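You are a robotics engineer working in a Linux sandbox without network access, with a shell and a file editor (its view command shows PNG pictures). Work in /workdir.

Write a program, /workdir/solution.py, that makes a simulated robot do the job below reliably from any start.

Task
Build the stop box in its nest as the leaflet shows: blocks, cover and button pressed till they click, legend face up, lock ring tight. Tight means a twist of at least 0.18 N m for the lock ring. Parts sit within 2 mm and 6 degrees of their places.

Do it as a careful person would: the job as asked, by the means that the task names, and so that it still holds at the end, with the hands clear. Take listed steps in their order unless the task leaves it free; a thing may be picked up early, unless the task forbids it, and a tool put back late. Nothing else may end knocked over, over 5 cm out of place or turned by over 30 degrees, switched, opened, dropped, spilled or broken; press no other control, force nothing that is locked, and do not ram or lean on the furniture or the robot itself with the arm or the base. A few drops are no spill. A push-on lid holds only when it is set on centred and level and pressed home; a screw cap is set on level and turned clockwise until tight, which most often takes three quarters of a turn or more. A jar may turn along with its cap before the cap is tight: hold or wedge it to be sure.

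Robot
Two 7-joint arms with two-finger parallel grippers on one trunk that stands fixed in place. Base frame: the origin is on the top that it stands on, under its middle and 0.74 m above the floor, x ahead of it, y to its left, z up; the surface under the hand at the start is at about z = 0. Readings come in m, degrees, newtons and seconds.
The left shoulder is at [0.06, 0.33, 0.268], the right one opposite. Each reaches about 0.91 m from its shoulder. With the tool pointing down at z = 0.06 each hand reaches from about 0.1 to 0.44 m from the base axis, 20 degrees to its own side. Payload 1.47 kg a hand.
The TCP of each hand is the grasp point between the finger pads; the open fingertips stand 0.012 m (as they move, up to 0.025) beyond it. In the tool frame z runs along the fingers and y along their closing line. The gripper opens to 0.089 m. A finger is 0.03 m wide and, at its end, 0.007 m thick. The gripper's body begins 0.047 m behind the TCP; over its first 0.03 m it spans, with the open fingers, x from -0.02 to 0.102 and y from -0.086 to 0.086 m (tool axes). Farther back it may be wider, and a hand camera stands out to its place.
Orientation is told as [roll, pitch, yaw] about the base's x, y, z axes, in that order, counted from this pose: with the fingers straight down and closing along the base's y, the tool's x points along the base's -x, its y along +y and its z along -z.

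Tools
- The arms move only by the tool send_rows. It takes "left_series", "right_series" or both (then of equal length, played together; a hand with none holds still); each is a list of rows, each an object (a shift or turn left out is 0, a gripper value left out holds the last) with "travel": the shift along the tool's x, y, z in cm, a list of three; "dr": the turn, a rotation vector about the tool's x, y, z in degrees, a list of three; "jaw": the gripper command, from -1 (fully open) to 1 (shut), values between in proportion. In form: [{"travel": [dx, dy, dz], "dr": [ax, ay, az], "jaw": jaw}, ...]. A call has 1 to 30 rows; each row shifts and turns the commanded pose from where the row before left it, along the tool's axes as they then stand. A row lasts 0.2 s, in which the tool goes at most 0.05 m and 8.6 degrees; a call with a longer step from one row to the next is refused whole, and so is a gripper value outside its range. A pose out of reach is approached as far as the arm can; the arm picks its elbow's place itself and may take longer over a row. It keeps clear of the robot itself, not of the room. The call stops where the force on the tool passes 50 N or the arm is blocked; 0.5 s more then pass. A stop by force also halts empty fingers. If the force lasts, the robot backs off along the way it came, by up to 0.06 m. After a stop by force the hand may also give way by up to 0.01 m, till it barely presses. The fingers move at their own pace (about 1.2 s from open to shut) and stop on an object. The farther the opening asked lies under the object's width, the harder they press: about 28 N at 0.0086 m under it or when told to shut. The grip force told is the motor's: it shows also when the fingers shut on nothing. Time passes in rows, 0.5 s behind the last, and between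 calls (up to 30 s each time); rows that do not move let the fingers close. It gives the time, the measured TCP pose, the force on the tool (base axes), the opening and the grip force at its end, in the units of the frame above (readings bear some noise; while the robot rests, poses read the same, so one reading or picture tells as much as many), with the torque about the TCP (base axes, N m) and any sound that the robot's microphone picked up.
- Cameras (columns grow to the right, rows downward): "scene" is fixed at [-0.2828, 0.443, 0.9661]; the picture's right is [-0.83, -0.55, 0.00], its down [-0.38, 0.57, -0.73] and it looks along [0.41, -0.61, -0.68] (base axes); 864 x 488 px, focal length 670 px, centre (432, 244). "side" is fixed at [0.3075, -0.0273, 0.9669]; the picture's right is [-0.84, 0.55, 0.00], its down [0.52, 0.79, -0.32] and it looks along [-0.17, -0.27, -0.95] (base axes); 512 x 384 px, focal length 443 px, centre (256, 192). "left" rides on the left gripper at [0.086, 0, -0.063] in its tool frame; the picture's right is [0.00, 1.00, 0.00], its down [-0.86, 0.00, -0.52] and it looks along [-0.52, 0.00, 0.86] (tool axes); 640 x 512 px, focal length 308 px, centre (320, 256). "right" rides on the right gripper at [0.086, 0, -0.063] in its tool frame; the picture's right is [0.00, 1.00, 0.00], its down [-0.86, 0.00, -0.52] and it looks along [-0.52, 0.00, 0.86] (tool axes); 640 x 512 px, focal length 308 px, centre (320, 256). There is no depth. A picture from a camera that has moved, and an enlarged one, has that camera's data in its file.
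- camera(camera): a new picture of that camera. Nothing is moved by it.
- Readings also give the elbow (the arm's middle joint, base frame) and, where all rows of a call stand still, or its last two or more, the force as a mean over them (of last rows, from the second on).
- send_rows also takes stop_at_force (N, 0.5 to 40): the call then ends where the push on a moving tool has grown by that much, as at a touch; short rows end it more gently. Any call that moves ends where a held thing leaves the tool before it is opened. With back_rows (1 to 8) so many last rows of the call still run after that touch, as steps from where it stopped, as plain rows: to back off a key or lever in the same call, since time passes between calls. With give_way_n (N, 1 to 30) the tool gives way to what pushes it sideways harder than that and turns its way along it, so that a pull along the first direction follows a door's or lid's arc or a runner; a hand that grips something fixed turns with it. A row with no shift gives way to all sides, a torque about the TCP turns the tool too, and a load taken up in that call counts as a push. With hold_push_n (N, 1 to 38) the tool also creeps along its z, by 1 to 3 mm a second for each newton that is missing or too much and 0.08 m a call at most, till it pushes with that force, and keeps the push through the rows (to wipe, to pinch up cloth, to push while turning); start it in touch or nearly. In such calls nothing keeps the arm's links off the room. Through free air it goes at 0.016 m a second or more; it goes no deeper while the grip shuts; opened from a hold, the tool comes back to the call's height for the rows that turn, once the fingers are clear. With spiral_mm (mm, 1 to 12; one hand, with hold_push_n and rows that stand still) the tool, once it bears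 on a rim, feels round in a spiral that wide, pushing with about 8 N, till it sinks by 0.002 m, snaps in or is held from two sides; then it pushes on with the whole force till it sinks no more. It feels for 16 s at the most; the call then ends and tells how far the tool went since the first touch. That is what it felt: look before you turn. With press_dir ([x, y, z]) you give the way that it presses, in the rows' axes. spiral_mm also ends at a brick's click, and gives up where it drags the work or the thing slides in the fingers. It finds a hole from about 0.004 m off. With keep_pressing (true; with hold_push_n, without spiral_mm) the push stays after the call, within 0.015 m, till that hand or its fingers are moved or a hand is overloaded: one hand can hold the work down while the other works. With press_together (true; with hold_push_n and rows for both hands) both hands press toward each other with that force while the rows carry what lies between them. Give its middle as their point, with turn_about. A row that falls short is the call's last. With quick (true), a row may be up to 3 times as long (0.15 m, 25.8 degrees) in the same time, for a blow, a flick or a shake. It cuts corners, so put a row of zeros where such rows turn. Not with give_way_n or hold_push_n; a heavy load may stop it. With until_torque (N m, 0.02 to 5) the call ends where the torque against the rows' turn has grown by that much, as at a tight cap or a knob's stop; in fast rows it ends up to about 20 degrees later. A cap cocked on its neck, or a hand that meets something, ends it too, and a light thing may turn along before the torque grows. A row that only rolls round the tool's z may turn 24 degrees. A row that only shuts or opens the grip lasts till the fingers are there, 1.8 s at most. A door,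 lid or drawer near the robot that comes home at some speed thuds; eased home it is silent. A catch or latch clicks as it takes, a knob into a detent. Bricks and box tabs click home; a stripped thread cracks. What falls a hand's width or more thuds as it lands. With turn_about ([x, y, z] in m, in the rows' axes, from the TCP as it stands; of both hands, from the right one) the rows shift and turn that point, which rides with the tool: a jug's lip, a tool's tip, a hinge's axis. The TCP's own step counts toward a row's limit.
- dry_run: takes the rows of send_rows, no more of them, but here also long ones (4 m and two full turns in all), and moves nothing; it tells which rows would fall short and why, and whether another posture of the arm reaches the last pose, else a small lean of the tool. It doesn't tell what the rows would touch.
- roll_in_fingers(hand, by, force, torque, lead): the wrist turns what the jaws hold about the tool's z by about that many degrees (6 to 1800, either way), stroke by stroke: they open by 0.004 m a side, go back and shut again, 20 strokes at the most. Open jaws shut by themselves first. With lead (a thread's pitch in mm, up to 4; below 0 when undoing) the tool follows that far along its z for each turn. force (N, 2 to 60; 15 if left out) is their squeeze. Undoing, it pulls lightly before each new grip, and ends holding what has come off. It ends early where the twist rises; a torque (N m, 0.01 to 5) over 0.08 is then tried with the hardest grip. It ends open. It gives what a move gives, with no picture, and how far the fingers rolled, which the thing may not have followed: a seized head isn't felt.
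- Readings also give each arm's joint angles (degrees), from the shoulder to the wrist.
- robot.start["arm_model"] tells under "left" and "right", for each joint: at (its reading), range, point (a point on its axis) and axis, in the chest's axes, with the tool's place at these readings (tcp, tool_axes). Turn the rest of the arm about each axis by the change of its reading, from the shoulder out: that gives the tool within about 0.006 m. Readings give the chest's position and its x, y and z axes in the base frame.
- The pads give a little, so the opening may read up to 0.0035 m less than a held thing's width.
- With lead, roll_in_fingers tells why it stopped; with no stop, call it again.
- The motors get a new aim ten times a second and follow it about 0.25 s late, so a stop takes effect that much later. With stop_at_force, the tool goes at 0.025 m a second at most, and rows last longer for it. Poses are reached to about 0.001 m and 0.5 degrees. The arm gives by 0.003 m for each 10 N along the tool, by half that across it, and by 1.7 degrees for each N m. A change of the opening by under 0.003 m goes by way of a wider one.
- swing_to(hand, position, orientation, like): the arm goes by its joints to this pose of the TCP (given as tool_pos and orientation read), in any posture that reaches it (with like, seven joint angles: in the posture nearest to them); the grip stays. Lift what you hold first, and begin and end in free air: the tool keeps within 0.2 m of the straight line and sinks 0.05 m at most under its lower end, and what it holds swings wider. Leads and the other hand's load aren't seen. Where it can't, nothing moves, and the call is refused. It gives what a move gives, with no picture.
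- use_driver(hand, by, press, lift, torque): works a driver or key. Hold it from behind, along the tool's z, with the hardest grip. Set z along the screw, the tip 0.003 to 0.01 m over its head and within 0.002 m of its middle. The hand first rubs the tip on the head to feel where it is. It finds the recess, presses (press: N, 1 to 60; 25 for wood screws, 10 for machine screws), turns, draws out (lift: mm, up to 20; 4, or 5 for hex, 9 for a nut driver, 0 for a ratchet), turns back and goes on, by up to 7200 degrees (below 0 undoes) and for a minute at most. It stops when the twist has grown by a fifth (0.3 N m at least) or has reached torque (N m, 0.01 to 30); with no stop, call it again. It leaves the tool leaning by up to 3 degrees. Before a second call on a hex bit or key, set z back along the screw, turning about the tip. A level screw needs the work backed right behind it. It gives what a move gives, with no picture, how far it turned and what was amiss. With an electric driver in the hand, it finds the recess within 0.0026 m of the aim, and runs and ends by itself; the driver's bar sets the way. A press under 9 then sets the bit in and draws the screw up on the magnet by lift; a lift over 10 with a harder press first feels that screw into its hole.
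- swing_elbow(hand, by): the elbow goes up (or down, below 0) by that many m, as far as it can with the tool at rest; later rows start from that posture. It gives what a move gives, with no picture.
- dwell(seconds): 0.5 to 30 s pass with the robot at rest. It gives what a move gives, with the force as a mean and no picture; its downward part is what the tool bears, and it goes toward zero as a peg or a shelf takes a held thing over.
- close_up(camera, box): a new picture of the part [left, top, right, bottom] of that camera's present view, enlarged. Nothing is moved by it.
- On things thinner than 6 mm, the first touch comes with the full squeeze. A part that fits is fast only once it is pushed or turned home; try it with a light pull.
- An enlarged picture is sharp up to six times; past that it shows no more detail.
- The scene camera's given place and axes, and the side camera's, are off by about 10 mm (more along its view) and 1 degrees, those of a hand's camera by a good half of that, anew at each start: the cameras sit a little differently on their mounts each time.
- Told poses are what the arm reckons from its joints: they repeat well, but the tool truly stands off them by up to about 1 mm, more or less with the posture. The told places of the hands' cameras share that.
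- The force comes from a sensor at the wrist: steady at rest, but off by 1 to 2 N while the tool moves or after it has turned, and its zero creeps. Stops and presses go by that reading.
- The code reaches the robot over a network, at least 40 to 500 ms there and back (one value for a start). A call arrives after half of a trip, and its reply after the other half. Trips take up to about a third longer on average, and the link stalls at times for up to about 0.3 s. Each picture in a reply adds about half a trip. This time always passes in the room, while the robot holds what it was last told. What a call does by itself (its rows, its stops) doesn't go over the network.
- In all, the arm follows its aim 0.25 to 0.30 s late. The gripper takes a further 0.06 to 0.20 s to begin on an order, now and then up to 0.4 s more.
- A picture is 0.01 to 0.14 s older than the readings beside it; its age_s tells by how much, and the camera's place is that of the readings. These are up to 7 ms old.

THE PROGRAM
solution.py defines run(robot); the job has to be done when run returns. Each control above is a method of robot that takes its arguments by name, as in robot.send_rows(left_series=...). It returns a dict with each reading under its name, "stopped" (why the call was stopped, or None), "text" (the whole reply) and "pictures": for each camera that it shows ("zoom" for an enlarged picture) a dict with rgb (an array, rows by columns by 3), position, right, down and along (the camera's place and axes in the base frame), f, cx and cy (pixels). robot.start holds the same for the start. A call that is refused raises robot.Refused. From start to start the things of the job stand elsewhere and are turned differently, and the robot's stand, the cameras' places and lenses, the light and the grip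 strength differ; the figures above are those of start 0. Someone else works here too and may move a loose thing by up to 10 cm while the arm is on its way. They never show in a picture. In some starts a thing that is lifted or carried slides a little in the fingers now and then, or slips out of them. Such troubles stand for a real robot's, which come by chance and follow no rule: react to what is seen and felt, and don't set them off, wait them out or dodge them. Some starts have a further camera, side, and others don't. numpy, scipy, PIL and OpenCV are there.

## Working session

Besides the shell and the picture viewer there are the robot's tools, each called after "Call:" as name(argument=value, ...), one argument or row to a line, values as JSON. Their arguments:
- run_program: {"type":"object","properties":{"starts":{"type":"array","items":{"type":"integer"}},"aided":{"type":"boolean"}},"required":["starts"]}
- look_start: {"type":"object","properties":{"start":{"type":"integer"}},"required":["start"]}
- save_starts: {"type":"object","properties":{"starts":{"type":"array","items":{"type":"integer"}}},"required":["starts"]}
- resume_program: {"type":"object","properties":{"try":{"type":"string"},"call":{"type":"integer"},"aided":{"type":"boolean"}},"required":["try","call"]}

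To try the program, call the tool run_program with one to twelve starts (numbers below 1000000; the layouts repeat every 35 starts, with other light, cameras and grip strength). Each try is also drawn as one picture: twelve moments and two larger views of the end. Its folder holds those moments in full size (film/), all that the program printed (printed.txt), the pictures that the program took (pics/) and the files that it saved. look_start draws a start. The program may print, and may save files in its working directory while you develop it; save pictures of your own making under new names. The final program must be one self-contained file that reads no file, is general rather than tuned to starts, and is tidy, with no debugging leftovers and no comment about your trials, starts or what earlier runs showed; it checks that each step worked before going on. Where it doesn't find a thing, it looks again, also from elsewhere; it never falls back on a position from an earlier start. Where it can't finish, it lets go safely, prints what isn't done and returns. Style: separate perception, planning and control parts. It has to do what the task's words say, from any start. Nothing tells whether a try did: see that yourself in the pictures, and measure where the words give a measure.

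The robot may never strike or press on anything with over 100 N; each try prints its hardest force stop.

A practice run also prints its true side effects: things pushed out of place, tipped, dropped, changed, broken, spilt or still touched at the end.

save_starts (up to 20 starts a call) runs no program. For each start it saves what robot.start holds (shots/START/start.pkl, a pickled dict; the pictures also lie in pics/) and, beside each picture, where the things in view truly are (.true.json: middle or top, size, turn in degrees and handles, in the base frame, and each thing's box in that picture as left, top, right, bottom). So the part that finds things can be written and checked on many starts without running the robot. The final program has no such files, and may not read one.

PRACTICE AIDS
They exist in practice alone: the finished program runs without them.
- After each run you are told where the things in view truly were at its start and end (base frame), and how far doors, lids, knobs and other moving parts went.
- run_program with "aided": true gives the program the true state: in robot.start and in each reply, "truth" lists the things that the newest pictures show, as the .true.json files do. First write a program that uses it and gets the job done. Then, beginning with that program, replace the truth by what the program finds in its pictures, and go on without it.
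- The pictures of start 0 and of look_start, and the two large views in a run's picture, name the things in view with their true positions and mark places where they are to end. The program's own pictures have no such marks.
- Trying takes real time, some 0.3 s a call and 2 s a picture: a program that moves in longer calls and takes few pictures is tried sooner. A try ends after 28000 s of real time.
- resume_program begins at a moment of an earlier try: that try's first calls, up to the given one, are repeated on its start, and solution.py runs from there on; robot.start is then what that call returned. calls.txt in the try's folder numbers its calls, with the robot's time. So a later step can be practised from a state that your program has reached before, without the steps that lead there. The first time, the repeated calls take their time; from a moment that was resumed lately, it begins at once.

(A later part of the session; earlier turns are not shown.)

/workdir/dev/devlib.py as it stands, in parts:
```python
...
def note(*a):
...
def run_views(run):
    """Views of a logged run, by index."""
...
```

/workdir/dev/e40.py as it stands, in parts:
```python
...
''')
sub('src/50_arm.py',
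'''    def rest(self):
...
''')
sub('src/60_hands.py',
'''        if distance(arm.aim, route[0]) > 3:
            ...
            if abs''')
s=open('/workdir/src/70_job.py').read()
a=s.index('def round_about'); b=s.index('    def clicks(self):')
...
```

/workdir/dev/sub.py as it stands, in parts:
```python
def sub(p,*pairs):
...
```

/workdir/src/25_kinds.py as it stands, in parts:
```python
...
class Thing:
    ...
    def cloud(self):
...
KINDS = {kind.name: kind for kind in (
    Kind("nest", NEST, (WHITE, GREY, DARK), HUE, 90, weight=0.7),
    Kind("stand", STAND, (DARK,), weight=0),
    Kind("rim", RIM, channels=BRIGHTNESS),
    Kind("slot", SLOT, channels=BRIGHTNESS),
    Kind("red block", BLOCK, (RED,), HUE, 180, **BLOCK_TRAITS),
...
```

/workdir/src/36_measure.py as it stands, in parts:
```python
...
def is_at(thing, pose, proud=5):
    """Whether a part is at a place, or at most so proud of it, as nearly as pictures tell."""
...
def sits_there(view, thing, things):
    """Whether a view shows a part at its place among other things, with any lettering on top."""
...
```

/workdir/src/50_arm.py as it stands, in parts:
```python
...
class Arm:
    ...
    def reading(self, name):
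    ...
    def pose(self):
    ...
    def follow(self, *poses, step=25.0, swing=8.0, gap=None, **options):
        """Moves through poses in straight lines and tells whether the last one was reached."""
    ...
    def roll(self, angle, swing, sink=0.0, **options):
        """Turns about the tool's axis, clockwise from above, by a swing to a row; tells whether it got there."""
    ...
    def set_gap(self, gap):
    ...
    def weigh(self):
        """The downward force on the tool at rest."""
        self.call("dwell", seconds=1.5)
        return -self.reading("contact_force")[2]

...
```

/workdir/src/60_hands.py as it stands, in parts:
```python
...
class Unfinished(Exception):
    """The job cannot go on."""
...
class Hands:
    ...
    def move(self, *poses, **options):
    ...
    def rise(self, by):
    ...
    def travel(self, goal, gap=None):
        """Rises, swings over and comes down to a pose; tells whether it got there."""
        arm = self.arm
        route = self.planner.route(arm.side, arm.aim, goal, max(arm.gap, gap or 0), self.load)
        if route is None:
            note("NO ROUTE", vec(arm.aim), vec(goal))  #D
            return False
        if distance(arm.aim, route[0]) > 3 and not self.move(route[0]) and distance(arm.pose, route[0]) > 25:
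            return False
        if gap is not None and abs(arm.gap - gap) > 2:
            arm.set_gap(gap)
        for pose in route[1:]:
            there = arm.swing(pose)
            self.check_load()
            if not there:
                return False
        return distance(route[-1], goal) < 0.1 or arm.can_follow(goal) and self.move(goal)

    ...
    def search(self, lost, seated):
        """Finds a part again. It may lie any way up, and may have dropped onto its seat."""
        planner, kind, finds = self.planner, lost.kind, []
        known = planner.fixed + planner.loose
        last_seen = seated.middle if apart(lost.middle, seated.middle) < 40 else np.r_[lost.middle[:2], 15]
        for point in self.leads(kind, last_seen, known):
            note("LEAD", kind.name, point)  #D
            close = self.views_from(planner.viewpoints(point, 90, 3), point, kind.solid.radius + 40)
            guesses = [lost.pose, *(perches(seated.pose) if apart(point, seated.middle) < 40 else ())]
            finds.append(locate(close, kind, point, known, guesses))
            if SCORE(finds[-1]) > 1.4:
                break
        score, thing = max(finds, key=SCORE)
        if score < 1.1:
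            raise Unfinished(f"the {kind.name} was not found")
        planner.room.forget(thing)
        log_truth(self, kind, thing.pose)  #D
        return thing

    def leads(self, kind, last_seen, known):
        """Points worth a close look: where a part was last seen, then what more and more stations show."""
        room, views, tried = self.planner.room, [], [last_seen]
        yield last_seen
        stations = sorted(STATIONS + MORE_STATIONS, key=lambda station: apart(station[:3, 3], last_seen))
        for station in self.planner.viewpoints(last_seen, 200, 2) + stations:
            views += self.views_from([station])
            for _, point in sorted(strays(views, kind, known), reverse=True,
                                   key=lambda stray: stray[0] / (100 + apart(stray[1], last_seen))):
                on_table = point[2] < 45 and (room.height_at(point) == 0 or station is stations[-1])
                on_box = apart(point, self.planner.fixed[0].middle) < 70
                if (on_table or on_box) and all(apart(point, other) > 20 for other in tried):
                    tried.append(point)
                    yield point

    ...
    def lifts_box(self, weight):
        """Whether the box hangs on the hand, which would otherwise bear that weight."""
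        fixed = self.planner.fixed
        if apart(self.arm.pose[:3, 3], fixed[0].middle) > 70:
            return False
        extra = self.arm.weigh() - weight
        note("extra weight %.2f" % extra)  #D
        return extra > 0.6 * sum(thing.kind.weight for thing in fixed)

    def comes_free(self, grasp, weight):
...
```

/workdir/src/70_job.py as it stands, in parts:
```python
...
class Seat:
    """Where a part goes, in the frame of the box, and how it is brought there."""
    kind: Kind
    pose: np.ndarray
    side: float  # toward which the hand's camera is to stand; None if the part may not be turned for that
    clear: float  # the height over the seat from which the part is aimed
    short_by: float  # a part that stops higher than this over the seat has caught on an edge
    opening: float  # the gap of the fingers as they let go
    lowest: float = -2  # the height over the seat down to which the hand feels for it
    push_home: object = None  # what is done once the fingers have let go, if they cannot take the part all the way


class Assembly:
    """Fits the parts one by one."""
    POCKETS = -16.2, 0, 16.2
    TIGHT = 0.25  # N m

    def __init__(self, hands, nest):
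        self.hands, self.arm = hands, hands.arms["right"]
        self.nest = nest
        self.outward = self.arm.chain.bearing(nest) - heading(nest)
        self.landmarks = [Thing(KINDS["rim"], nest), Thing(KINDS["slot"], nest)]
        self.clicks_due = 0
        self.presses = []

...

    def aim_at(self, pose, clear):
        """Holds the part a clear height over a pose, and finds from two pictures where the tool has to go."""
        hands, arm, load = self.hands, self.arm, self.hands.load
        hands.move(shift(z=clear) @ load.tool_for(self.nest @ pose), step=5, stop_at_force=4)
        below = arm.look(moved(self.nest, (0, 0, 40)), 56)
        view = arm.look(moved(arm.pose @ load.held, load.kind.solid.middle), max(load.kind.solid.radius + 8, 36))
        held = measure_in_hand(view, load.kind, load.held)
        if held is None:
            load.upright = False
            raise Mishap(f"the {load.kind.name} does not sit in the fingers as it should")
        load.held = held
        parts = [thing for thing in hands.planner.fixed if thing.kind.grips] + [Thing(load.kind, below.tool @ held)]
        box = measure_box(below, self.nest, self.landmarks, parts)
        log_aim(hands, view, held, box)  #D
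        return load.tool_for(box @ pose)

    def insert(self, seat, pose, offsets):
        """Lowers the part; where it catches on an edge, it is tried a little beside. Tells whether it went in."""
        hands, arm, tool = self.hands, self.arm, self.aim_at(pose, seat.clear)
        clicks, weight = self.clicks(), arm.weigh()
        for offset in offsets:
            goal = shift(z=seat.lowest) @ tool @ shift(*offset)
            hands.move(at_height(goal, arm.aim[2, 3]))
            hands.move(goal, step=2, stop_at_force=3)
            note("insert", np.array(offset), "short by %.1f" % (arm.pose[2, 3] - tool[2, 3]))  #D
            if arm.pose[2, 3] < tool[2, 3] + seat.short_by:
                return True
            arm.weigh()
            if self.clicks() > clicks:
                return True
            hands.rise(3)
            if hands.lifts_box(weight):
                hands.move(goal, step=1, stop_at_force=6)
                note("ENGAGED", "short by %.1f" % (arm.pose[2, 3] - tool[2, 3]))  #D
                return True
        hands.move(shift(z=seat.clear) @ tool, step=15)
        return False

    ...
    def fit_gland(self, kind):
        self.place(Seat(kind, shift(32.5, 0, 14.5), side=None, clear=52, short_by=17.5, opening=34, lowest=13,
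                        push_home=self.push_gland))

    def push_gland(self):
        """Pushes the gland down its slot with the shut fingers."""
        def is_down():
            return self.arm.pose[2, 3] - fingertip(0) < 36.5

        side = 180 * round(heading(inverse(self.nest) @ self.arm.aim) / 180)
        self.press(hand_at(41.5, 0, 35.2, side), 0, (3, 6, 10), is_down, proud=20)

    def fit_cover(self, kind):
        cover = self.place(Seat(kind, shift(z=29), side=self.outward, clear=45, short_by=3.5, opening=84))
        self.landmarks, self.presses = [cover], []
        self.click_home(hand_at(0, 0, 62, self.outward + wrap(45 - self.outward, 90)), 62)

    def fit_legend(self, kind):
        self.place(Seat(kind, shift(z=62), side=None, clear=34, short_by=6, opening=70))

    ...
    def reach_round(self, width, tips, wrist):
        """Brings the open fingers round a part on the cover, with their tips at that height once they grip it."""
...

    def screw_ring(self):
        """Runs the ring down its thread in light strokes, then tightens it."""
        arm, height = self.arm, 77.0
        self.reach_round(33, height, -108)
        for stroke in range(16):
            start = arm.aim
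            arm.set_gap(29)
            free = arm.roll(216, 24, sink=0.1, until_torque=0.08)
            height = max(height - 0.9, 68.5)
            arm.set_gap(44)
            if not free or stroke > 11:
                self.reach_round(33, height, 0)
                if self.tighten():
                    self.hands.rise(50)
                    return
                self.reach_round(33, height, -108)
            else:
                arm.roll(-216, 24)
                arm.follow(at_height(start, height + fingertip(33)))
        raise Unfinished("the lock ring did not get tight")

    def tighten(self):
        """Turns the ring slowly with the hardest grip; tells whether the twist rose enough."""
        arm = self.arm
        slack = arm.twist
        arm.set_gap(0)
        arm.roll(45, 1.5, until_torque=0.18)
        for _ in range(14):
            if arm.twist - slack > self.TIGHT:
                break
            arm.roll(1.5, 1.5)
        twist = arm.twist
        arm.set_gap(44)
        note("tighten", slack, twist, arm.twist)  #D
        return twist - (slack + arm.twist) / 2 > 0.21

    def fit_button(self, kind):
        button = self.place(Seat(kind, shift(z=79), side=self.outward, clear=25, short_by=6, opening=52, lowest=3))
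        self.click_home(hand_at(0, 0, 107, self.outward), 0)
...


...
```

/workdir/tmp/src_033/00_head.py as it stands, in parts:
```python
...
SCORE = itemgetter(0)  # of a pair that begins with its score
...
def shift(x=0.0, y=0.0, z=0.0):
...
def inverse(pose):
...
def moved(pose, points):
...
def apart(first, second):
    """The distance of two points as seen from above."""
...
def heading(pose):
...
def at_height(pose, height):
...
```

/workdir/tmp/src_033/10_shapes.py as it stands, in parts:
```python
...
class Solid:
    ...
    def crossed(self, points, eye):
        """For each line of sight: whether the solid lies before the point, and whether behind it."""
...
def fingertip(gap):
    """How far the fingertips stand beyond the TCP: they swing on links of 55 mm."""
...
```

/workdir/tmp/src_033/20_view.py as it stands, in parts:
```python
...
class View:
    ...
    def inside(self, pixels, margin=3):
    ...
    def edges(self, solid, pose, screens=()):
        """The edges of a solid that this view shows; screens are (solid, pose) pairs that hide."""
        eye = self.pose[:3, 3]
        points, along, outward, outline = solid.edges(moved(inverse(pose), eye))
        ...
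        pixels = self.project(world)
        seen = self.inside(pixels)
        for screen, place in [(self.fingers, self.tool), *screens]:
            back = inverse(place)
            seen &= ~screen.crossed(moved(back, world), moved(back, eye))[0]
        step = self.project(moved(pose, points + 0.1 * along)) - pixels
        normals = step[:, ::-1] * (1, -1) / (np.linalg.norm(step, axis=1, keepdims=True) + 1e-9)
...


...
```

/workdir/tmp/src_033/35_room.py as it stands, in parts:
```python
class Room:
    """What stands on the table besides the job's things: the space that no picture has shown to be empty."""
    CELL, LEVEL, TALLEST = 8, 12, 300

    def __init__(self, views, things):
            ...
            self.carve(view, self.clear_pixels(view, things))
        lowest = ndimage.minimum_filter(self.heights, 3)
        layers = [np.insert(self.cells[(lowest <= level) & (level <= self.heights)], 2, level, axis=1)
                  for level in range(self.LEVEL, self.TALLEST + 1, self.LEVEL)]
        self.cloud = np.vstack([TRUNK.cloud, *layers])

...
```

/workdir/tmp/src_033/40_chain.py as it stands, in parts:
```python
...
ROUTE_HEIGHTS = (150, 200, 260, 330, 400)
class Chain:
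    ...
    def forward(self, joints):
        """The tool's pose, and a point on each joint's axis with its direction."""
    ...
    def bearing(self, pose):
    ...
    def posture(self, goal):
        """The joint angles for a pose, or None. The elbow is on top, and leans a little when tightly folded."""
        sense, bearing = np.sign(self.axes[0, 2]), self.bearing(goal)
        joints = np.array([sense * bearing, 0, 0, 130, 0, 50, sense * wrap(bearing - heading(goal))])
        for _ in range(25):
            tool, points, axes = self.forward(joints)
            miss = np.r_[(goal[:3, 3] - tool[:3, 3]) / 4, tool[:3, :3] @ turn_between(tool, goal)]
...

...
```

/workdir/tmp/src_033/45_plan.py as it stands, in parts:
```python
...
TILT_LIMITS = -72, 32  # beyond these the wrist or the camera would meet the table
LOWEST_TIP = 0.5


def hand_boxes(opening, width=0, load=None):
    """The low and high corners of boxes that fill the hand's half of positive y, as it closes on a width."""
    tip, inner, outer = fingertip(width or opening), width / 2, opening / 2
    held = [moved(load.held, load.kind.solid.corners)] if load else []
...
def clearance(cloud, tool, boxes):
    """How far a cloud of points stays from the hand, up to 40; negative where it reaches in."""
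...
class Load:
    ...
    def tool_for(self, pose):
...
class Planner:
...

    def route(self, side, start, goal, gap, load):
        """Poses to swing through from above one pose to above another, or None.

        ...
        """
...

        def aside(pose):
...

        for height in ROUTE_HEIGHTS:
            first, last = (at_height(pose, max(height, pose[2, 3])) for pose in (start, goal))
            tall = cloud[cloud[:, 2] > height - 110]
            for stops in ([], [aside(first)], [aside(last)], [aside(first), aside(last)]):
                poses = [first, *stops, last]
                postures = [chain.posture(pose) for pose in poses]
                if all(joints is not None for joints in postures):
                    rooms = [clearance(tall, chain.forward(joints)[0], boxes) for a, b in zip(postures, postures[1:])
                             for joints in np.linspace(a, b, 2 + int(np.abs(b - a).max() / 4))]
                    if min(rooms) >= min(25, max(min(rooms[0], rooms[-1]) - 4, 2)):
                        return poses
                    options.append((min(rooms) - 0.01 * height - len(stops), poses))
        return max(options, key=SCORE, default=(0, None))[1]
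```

```bash
cd /workdir; for d in runs/034_*; do awk '/^STEP/{s=$NF} /^press/{if(s=="gland") printf "%s:%s ",$2,$4}' $d/log.txt; echo -n "| "; done; echo; cd dev && cat > e41.py <<'EOF'
from sub import sub
sub('src/20_view.py',
'''        seen = self.inside(pixels)
        for screen, place in [(self.fingers, self.tool), *screens]:
            back = inverse(place)
            seen &= ~screen.crossed(moved(back, world), moved(back, eye))[0]
''','''        seen = self.inside(pixels)
        for screen, place, give in [(self.fingers, self.tool, 0), *((*screen, 0.02) for screen in screens)]:
            back = inverse(place)
            seen &= ~screen.crossed(moved(back, world + give * (eye - world)), moved(back, eye))[0]
''',
'''        """The edges of a solid that this view shows; screens are (solid, pose) pairs that hide."""
''','''        """The edges of a solid that this view shows. Screens are (solid, pose) pairs that hide what is well behind."""
''')
sub('src/35_room.py',
'''    CELL, LEVEL, TALLEST = 8, 12, 300
''','''    CELL, LEVEL, TALLEST, WALL = 8, 12, 300, 600
''',
'''        lowest = ndimage.minimum_filter(self.heights, 3)
''','''        if views:
            beyond = (self.cells[..., 0] > 520) | (self.cells[..., 1] < -650)  # where no hand has been
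            self.heights[beyond & (self.heights == self.TALLEST)] = self.WALL
        lowest = ndimage.minimum_filter(self.heights, 3)
''',
'''self.TALLEST + 1, self.LEVEL)]''','''self.WALL + 1, self.LEVEL)]''')
sub('src/40_chain.py',
'''        sense, bearing = np.sign(self.axes[0, 2]), self.bearing(goal)
''','''        sense, bearing = np.sign(self.axes[0, 2]), self.bearing(goal)
        if abs(bearing) > 125:
            return None
''')
sub('src/45_plan.py',
'''LOWEST_TIP = 0.5
''','''LOWEST_TIP = 0.5


def in_work_area(point):
    return -30 < point[0] < 640 and -740 < point[1] < 400
''',
'''    def route(self, side, start, goal, gap, load):
''','''    def route(self, side, start, goal, gap, load, heights):
''',
'''        for height in ROUTE_HEIGHTS:
            first, last = (at_height(pose, max(height, pose[2, 3])) for pose in (start, goal))
            tall = cloud[cloud[:, 2] > height - 110]
            for stops in ([], [aside(first)], [aside(last)], [aside(first), aside(last)]):
                poses = [first, *stops, last]
                postures = [chain.posture(pose) for pose in poses]
                if all(joints is not None for joints in postures):
                    rooms = [clearance(tall, chain.forward(joints)[0], boxes) for a, b in zip(postures, postures[1:])
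                             for joints in np.linspace(a, b, 2 + int(np.abs(b - a).max() / 4))]
                    if min(rooms) >= min(25, max(min(rooms[0], rooms[-1]) - 4, 2)):
                        return poses
                    options.append((min(rooms) - 0.01 * height - len(stops), poses))
''','''        for height, detours in sorted(product(heights, ((), (0,), (1,), (0, 1))),
                                      key=lambda way: way[0] + 120 * len(way[1])):
            ends = [at_height(pose, max(height, pose[2, 3])) for pose in (start, goal)]
            poses = [ends[0], *(aside(ends[end]) for end in detours), ends[1]]
            postures = [chain.posture(pose) for pose in poses]
            if all(joints is not None for joints in postures):
                tall = cloud[cloud[:, 2] > height - 110]
                rooms = [clearance(tall, chain.forward(joints)[0], boxes) for a, b in zip(postures, postures[1:])
                         for joints in np.linspace(a, b, 2 + int(np.abs(b - a).max() / 4))]
                if min(rooms) >= min(25, max(min(rooms[0], rooms[-1]) - 4, 2)):
                    return poses
                options.append((min(rooms) - 0.01 * height - len(detours), poses))
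''')
sub('src/60_hands.py',
'''        """Rises, swings over and comes down to a pose; tells whether it got there."""
        arm = self.arm
        route = self.planner.route(arm.side, arm.aim, goal, max(arm.gap, gap or 0), self.load)
''','''        """Goes to a pose by a low route, or else by a higher one; tells whether it got there."""
        return any(self.swing_over(goal, gap, heights) for heights in (ROUTE_HEIGHTS, ROUTE_HEIGHTS[2:]))

    def swing_over(self, goal, gap, heights):
        """Rises, swings over and comes down to a pose; tells whether it got there."""
        arm = self.arm
        route = self.planner.route(arm.side, arm.aim, goal, max(arm.gap, gap or 0), self.load, heights)
''',
'''            if SCORE(finds[-1]) > 1.4:
                break
''','''            score, thing = finds[-1]
            if score > 1.4 or score > 1.1 and is_at(thing, seated.pose):
                break
''',
'''                if (on_table or on_box) and all(apart(point, other) > 20 for other in tried):''',
'''                if (on_table or on_box) and in_work_area(point) and all(apart(point, other) > 20 for other in tried):''',
'''        """Whether the box hangs on the hand, which would otherwise bear that weight."""
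        fixed = self.planner.fixed
        if apart(self.arm.pose[:3, 3], fixed[0].middle) > 70:
            return False
        extra = self.arm.weigh() - weight
        note("extra weight %.2f" % extra)  #D
        return extra > 0.6 * sum(thing.kind.weight for thing in fixed)
''','''        """Whether the box hangs on the hand, which would otherwise bear that weight; twice felt, 2 mm apart."""
        arm, fixed = self.arm, self.planner.fixed
        limit = weight + 0.3 + 0.45 * sum(thing.kind.weight for thing in fixed)
        if apart(arm.pose[:3, 3], fixed[0].middle) > 70 or arm.weigh() < limit:
            return False
        note("HEAVY", -arm.reading("contact_force")[2] - weight, limit - weight)  #D
        self.rise(2)
        return arm.weigh() > limit
''')
sub('src/50_arm.py','seconds=1.5','seconds=1')
sub('src/70_job.py',
'''    lowest: float = -2  # the height over the seat down to which the hand feels for it
''','''    lowest: float = -2  # the height over the seat down to which the hand feels for it
    seems_farther: float = 0  # how much farther from the camera than it is the held part looks, by its rounded edges
''',
'''    def aim_at(self, pose, clear):
        """Holds the part a clear height over a pose, and finds from two pictures where the tool has to go."""
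        hands, arm, load = self.hands, self.arm, self.hands.load
        hands.move(shift(z=clear) @''','''    def aim_at(self, seat, pose):
        """Holds the part over a pose in the box, and finds from two pictures where the tool has to go."""
        hands, arm, load = self.hands, self.arm, self.hands.load
        hands.move(shift(z=seat.clear) @''',
'''        return load.tool_for(box @ pose)
''','''        return load.tool_for(box @ pose) @ shift(x=-seat.seems_farther)
''',
'''self.aim_at(pose, seat.clear)''','''self.aim_at(seat, pose)''',
'''hands.move(goal, step=1, stop_at_force=6)''','''hands.move(goal, step=1, stop_at_force=8)''',
'''                        push_home=self.push_gland))''','''                        seems_farther=0.4, push_home=self.push_gland))''',
'''< 36.5''','''< 37.8''','''(3, 6, 10), is_down''','''(5, 10, 16), is_down''',
'''        cover = self.place(Seat(kind, shift(z=29), side=self.outward, clear=45, short_by=3.5, opening=84))''',
'''        cover = self.place(Seat(kind, shift(z=29), side=self.outward, clear=45, short_by=3.5, opening=84,
                                seems_farther=0.7))''',
'''clear=34, short_by=6, opening=70))''','''clear=34, short_by=6, opening=70, seems_farther=0.25))''',
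'''        button = self.place(Seat(kind, shift(z=79), side=self.outward, clear=25, short_by=6, opening=52, lowest=3))''',
'''        button = self.place(Seat(kind, shift(z=79), side=self.outward, clear=25, short_by=6, opening=52, lowest=3,
                                 seems_farther=0.8))''')
s=open('/workdir/src/70_job.py').read()
a=s.index('    def screw_ring'); b=s.index('    def tighten')
s=s[:a]+'''    def screw_ring(self):
        """Runs the ring down its thread in light strokes, and tightens it once it resists."""
        arm, turned, resistance = self.arm, 0, 0.09
        self.reach_round(33, 77, -108)
        while turned < 3600:
            start = arm.aim
            arm.set_gap(29)
            free = arm.roll(216, 24, sink=0.1, until_torque=resistance)
            turned += (heading(start) - heading(arm.aim) + 20) % 360 - 20
            height = max(77 - turned * self.PITCH / 360, 68.5)
            arm.set_gap(44)
            if free and turned < 2600:
                arm.roll(-216, 24)
                arm.follow(at_height(start, height + fingertip(33)))
                continue
            self.reach_round(33, height, 0)
            if self.tighten():
                self.hands.rise(50)
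                return
            turned, resistance = turned + 60, min(resistance + 0.04, 0.2)
            self.reach_round(33, height, -108)
        raise Unfinished("the lock ring did not get tight")

'''+s[b:]
s=s.replace('''    TIGHT = 0.25  # N m
''','''    PITCH = 1.5  # of the ring's thread
    TIGHT = 0.25  # N m
''')
open('/workdir/src/70_job.py','w').write(s)
EOF
PYTHONPATH=.:$PYTHONPATH python3 e41.py && ./build.sh; grep -n "\.route(" *.py | head; cat > r1.py <<'EOF'
from devlib import *
import time
ims=[]
for run in ('034_start31','034_start38','034_start46','034_start36'):
    V,get=run_views(run); views=[get(i) for i in range(6)]
    t=time.time(); r=Room(views,[]); print(run,len(r.cloud),time.time()-t)
    h=r.heights; im=cv2.applyColorMap((h/600*255).astype(np.uint8),cv2.COLORMAP_JET)[::-1,::-1]; ims.append(cv2.resize(im,None,fx=4,fy=4,interpolation=0))
cv2.imwrite('/workdir/tmp/o.png',np.vstack([np.hstack(ims[:2]),np.hstack(ims[2:])]))
V,get=run_views('034_start31'); v=get(55); n,T=v.info['items'][0]; import devlib; devlib.VERBOSE=True
nest=at_height(T,0); things=[Thing(KINDS['nest'],nest),Thing(KINDS['cover'],nest@shift(z=29))]
print(sits_there(v,Thing(KINDS[n],T),things))
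EOF
OMP_NUM_THREADS=1 python3 r1.py
```

```text
3:0.6 6:0.6 10:0.5 | 3:0.6 6:0.6 10:0.6 | 3:0.7 6:0.4 10:0.4 | 3:-0.1 | 3:0.9 6:0.6 10:0.5 | 3:0.6 6:0.6 10:0.6 | 3:0.6 6:0.5 10:0.3 | 3:0.1 | 3:1.0 6:0.9 10:0.9 | 3:0.4 6:0.4 10:0.4 | 3:0.6 6:0.6 10:0.6 | 3:0.7 6:0.6 10:0.6 | 
e41.py:71:        route = self.planner.route(arm.side, arm.aim, goal, max(arm.gap, gap or 0), self.load)
e41.py:78:        route = self.planner.route(arm.side, arm.aim, goal, max(arm.gap, gap or 0), self.load, heights)
p1.py:17:            h=rt(P.route(g.side,here if g.side=='right' else PARKING['left'],g.above(55),g.opening,None))
p1.py:20:                h2=rt(P.route('right',g.above(55),hand_at(*N[:2,3],130,-90),g.width,Load(t.kind,inverse(g.tool)@t.pose,g)))
p1.py:24:            out.append(tag+'/%s %s t%d w%d'%(rt(P.route(g.side,g.above(55),shift(z=30)@tool,g.width,L)),g.side[0].upper(),round(tilt),g.width))
034_start31 60246 0.38216662406921387
034_start38 56933 0.36998558044433594
034_start46 57445 0.3663358688354492
034_start36 60647 0.364302396774292
fit legend [-2.27  0.19 -1.83 -0.    0.    0.  ] 0.95
   marks -0.06 lean 0
True
```

View /workdir/tmp/o.png

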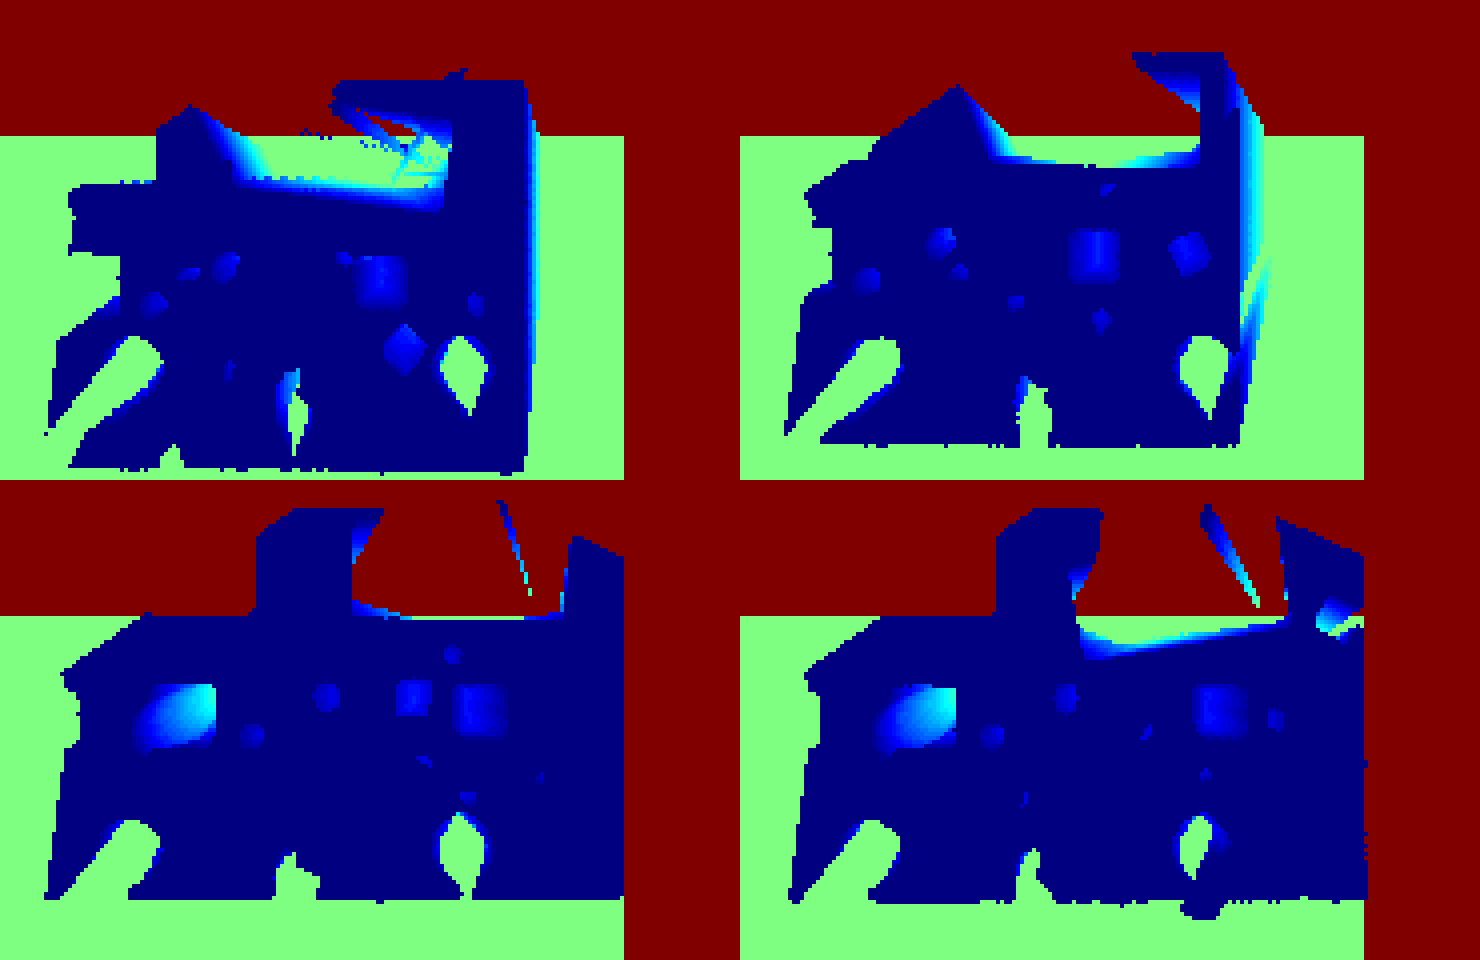

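```bash
cd /workdir; ls; ls runs | tail -5; wc -l src/*.py solution.py; cat dev/build.sh
```

```text
__pycache__
dev
pics
runs
shots
solution.py
src
start0
tmp
034_start38
034_start46
034_start49
034_start51
034_start66
   125 src/00_head.py
   151 src/10_shapes.py
   224 src/20_view.py
   131 src/25_kinds.py
    99 src/30_find.py
    45 src/35_room.py
   162 src/36_measure.py
   200 src/37_locate.py
    69 src/40_chain.py
   251 src/45_plan.py
   143 src/50_arm.py
   294 src/60_hands.py
   290 src/70_job.py
  2226 solution.py
  4410 total
#!/bin/bash
# build.sh [final | tail.py]
cd /workdir
if [ "$1" = final ]; then cat src/[0-9]*.py | grep -v '  #D$' > solution.py; else cat src/[0-9]*.py dev/log.py $1 > solution.py; fi
python3 -m py_compile solution.py
```

```bash
cd /workdir; cat src/70_job.py
```

```text
# ======================================================================================
# Control: the steps of the leaflet
# ======================================================================================

def round_about(radius, count):
    """Offsets to try one after another: the middle, then a ring round it."""
    angles = np.linspace(-np.pi, np.pi, count, endpoint=False)
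    return [(0, 0), *zip(radius * np.cos(angles), radius * np.sin(angles))]


@dataclass
class Seat:
    """Where a part goes, in the frame of the box, and how it is brought there."""
    kind: Kind
    pose: np.ndarray
    side: float  # toward which the hand's camera is to stand; None if the part may not be turned for that
    clear: float  # the height over the seat from which the part is aimed
    short_by: float  # a part that stops higher than this over the seat has caught on an edge
    opening: float  # the gap of the fingers as they let go
    lowest: float = -2  # the height over the seat down to which the hand feels for it
    seems_farther: float = 0  # how much farther from the camera than it is the held part looks, by its rounded edges
    push_home: object = None  # what is done once the fingers have let go, if they cannot take the part all the way


class Assembly:
    """Fits the parts one by one."""
    POCKETS = -16.2, 0, 16.2
    PITCH = 1.5  # of the ring's thread
    TIGHT = 0.25  # N m

    def __init__(self, hands, nest):
        self.hands, self.arm = hands, hands.arms["right"]
        self.nest = nest
        self.outward = self.arm.chain.bearing(nest) - heading(nest)
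        self.landmarks = [Thing(KINDS["rim"], nest), Thing(KINDS["slot"], nest)]
        self.clicks_due = 0
        self.presses = []

    def steps(self):
        """What fits each of the parts, in their order."""
        return [partial(self.fit_block, pocket=pocket) for pocket in self.POCKETS] + [
            self.fit_gland, self.fit_cover, self.fit_legend, self.fit_ring, self.fit_button]

    def place(self, seat):
        """Brings a part onto its seat, wherever it lies or falls on the way; returns it as it sits."""
        seated = Thing(seat.kind, self.nest @ seat.pose)
        for _ in range(16):
            try:
                if self.try_placing(seat, seated):
                    self.hands.planner.fixed.append(seated)
                    return seated
            except Mishap as mishap:
                print(f"Trying again: {mishap}.")
                note("MISHAP", mishap)  #D
        raise Unfinished(f"the {seat.kind.name} could not be fitted")

    def try_placing(self, seat, seated):
        """Tells whether the part has got onto its seat; it may first have to be set down and taken anew."""
        hands = self.hands
        if hands.load:
            hands.put_aside()
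        thing = hands.find(seated)
        if is_at(thing, seated.pose, seat.short_by):
            hands.planner.loose.remove(thing)
            if not seat.push_home:
                return True
        elif hands.pick_up(thing, seated.pose if seat.side is None else None):
            self.set_in(seat)
        else:
            return False
        if seat.push_home:
            seat.push_home()
        if not self.sees(seated):
            hands.astray.append(seated)
            raise Mishap(f"the {seat.kind.name} is not seen on its seat")
        return True

    def set_in(self, seat):
        """Puts the carried part on its seat and lets go."""
        hands, load, pose = self.hands, self.hands.load, seat.pose
        if seat.side is not None:
            pose = min(seat.kind.alike(pose), key=lambda pose: abs(wrap(heading(load.tool_for(pose)) - seat.side)))
        if not hands.travel(shift(z=seat.clear + 15) @ load.tool_for(self.nest @ pose)):
            raise Mishap("the hand did not get over the box")
        if not any(self.insert(seat, pose, round_about(*ring)) for ring in ((0.75, 2), (0.9, 4), (1.4, 6), (2, 6))):
            raise Mishap(f"the {seat.kind.name} did not go in")
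        hands.release(seat.opening)
        hands.rise(min(seat.clear + 10, 50))

    def sees(self, thing):
        view = self.arm.look(thing.middle, 50)
        log_truth(self.hands, thing.kind, thing.pose)  #D
        return sits_there(view, thing, self.hands.planner.fixed)

    def aim_at(self, seat, pose):
        """Holds the part over a pose in the box, and finds from two pictures where the tool has to go."""
        hands, arm, load = self.hands, self.arm, self.hands.load
        hands.move(shift(z=seat.clear) @ load.tool_for(self.nest @ pose), step=5, stop_at_force=4)
        below = arm.look(moved(self.nest, (0, 0, 40)), 56)
        view = arm.look(moved(arm.pose @ load.held, load.kind.solid.middle), max(load.kind.solid.radius + 8, 36))
        held = measure_in_hand(view, load.kind, load.held)
        if held is None:
            load.upright = False
            raise Mishap(f"the {load.kind.name} does not sit in the fingers as it should")
        load.held = held
        parts = [thing for thing in hands.planner.fixed if thing.kind.grips] + [Thing(load.kind, below.tool @ held)]
        box = measure_box(below, self.nest, self.landmarks, parts)
        log_aim(hands, view, held, box)  #D
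        return load.tool_for(box @ pose) @ shift(x=-seat.seems_farther)

    def insert(self, seat, pose, offsets):
        """Lowers the part; where it catches on an edge, it is tried a little beside. Tells whether it went in."""
        hands, arm, tool = self.hands, self.arm, self.aim_at(seat, pose)
        clicks, weight = self.clicks(), arm.weigh()
        for offset in offsets:
            goal = shift(z=seat.lowest) @ tool @ shift(*offset)
            hands.move(at_height(goal, arm.aim[2, 3]))
            hands.move(goal, step=2, stop_at_force=3)
            note("insert", np.array(offset), "short by %.1f" % (arm.pose[2, 3] - tool[2, 3]))  #D
            if arm.pose[2, 3] < tool[2, 3] + seat.short_by:
                return True
            arm.weigh()
            if self.clicks() > clicks:
                return True
            hands.rise(3)
            if hands.lifts_box(weight):
                hands.move(goal, step=1, stop_at_force=8)
                note("ENGAGED", "short by %.1f" % (arm.pose[2, 3] - tool[2, 3]))  #D
                return True
        hands.move(shift(z=seat.clear) @ tool, step=15)
        return False

    def clicks(self):
        """How many parts have been heard to click home and have stayed there."""
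        return self.arm.sounds.count("snap") - self.arm.sounds.count("pop")

    def all_clicked(self):
        return self.clicks() >= self.clicks_due

    def click_home(self, tips, gap):
        """Presses on the last part till it has clicked, and on earlier ones if one of them has sprung out."""
        self.clicks_due += 1
        self.presses.append((tips, gap))
        self.press_till_clicked()

    def press_till_clicked(self):
        for forces in ((2, 3, 3, 4, 4, 6, 8), (4, 8, 12, 16, 22)):
            for tips, gap in reversed(self.presses):
                if not self.all_clicked():
                    self.press(tips, gap, forces, self.all_clicked)
        if not self.all_clicked():
            raise Unfinished("a part does not click home")

    def press(self, tips, gap, forces, done, proud=6):
        """Presses with the fingertips on a part that stands at most so proud, ever harder till it is done."""
        hands, arm, touch = self.hands, self.arm, self.nest @ tips @ shift(z=-fingertip(gap) - 1)
        above = shift(z=proud) @ touch
        if distance(arm.aim, above) > 70 or angle_between(arm.aim, above) > 15:
            if not hands.travel(shift(z=20) @ above, gap):
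                raise Unfinished("the hand did not get over the box")
        arm.set_gap(gap)
        arm.follow(at_height(above, arm.aim[2, 3]), above, step=10)
        for force in forces:
            arm.follow(shift(z=-12) @ touch, step=1, stop_at_force=force)
            note("press", force, "at %.1f" % (arm.pose[2, 3] - touch[2, 3]))  #D
            if done():
                break
        hands.rise(24 + proud)

    def fit_block(self, kind, pocket):
        self.landmarks.append(self.place(Seat(kind, shift(pocket, 0, 10), side=0, clear=48, short_by=3.5, opening=44)))
        self.click_home(hand_at(pocket + 7, 0, 51, 0), 14)

    def fit_gland(self, kind):
        self.place(Seat(kind, shift(32.5, 0, 14.5), side=None, clear=52, short_by=17.5, opening=34, lowest=13,
                        seems_farther=0.4, push_home=self.push_gland))

    def push_gland(self):
        """Pushes the gland down its slot with the shut fingers."""
        def is_down():
            return self.arm.pose[2, 3] - fingertip(0) < 37.8

        side = 180 * round(heading(inverse(self.nest) @ self.arm.aim) / 180)
        self.press(hand_at(41.5, 0, 35.2, side), 0, (5, 10, 16), is_down, proud=20)

    def fit_cover(self, kind):
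        cover = self.place(Seat(kind, shift(z=29), side=self.outward, clear=45, short_by=3.5, opening=84,
                                seems_farther=0.7))
        self.landmarks, self.presses = [cover], []
        self.click_home(hand_at(0, 0, 62, self.outward + wrap(45 - self.outward, 90)), 62)

    def fit_legend(self, kind):
        self.place(Seat(kind, shift(z=62), side=None, clear=34, short_by=6, opening=70, seems_farther=0.25))

    def fit_ring(self, kind):
        ring = self.place(Seat(kind, shift(z=74), side=self.outward, clear=24, short_by=1.5, opening=44, lowest=-4))
        self.square_legend()
        self.screw_ring()
        ring.pose = at_height(ring.pose, 65)
        if not self.sees(ring):
            raise Unfinished("the lock ring is not down on the legend")
        self.press_till_clicked()

    def over_box(self, height, wrist, gap):
        """Brings the hand over the middle of the box, with the wrist joint at about that angle."""
        tool = hand_at(*self.nest[:2, 3], height, self.arm.chain.bearing(self.nest) - wrist)
        if not self.hands.travel(tool, gap):
            raise Unfinished("the hand did not get over the box")

    def reach_round(self, width, tips, wrist):
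        """Brings the open fingers round a part on the cover, with their tips at that height once they grip it."""
        self.over_box(tips + fingertip(width) + 25, wrist, width + 11)
        if not self.arm.follow(shift(z=-25) @ self.arm.aim, step=5, stop_at_force=5):
            raise Unfinished("the fingers did not get round a part on the cover")

    def square_legend(self):
        """Turns the legend back if it is askew; it is loose until the ring is tight."""
        arm, things = self.arm, self.hands.planner.fixed
        legend = next(thing for thing in things if thing.kind.lettered)
        for wrist in (0, 50, -50, 100):
            self.over_box(145, wrist, 69)
            askew = lettering_turn(arm.look(legend.middle, 42), legend, things)
            if askew is not None:
                if abs(askew) < 3.5:
                    return
                self.reach_round(58, 63, -askew / 2)
                arm.set_gap(54)
                arm.roll(askew, abs(askew) / np.ceil(abs(askew) / 8))
                arm.set_gap(69)

    def screw_ring(self):
        """Runs the ring down its thread in light strokes, and tightens it once it resists."""
        arm, turned, resistance = self.arm, 0, 0.09
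        self.reach_round(33, 77, -108)
        while turned < 3600:
            start = arm.aim
            arm.set_gap(29)
            free = arm.roll(216, 24, sink=0.1, until_torque=resistance)
            turned += (heading(start) - heading(arm.aim) + 20) % 360 - 20
            height = max(77 - turned * self.PITCH / 360, 68.5)
            arm.set_gap(44)
            if free and turned < 2600:
                arm.roll(-216, 24)
                arm.follow(at_height(start, height + fingertip(33)))
                continue
            self.reach_round(33, height, 0)
            if self.tighten():
                self.hands.rise(50)
                return
            turned, resistance = turned + 60, min(resistance + 0.04, 0.2)
            self.reach_round(33, height, -108)
        raise Unfinished("the lock ring did not get tight")

    def tighten(self):
        """Turns the ring slowly with the hardest grip; tells whether the twist rose enough."""
        arm = self.arm
        slack = arm.twist
        arm.set_gap(0)
        arm.roll(45, 1.5, until_torque=0.18)
        for _ in range(14):
            if arm.twist - slack > self.TIGHT:
                break
            arm.roll(1.5, 1.5)
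        twist = arm.twist
        arm.set_gap(44)
        note("tighten", slack, twist, arm.twist)  #D
        return twist - (slack + arm.twist) / 2 > 0.21

    def fit_button(self, kind):
        button = self.place(Seat(kind, shift(z=79), side=self.outward, clear=25, short_by=6, opening=52, lowest=3,
                                 seems_farther=0.8))
        self.click_home(hand_at(0, 0, 107, self.outward), 0)
        self.arm.set_gap(FULL_GAP)
        if not self.sees(button):
            raise Unfinished("the button is not down on its seat")


def run(robot):
    hands = Hands(robot)
    left_to_do = ["red block", "green block", "red block", "gland", "cover", "legend", "ring", "button"]
    try:
        hands.start()
        assembly = Assembly(hands, hands.survey([KINDS[name] for name in left_to_do]))
        for fit in assembly.steps():
            note("STEP", left_to_do[0])  #D
            fit(KINDS[left_to_do[0]])
            del left_to_do[0]
    except Unfinished as trouble:
        print(f"Stopped: {trouble}. Not done: {', '.join(left_to_do)}.")
    hands.withdraw()
```

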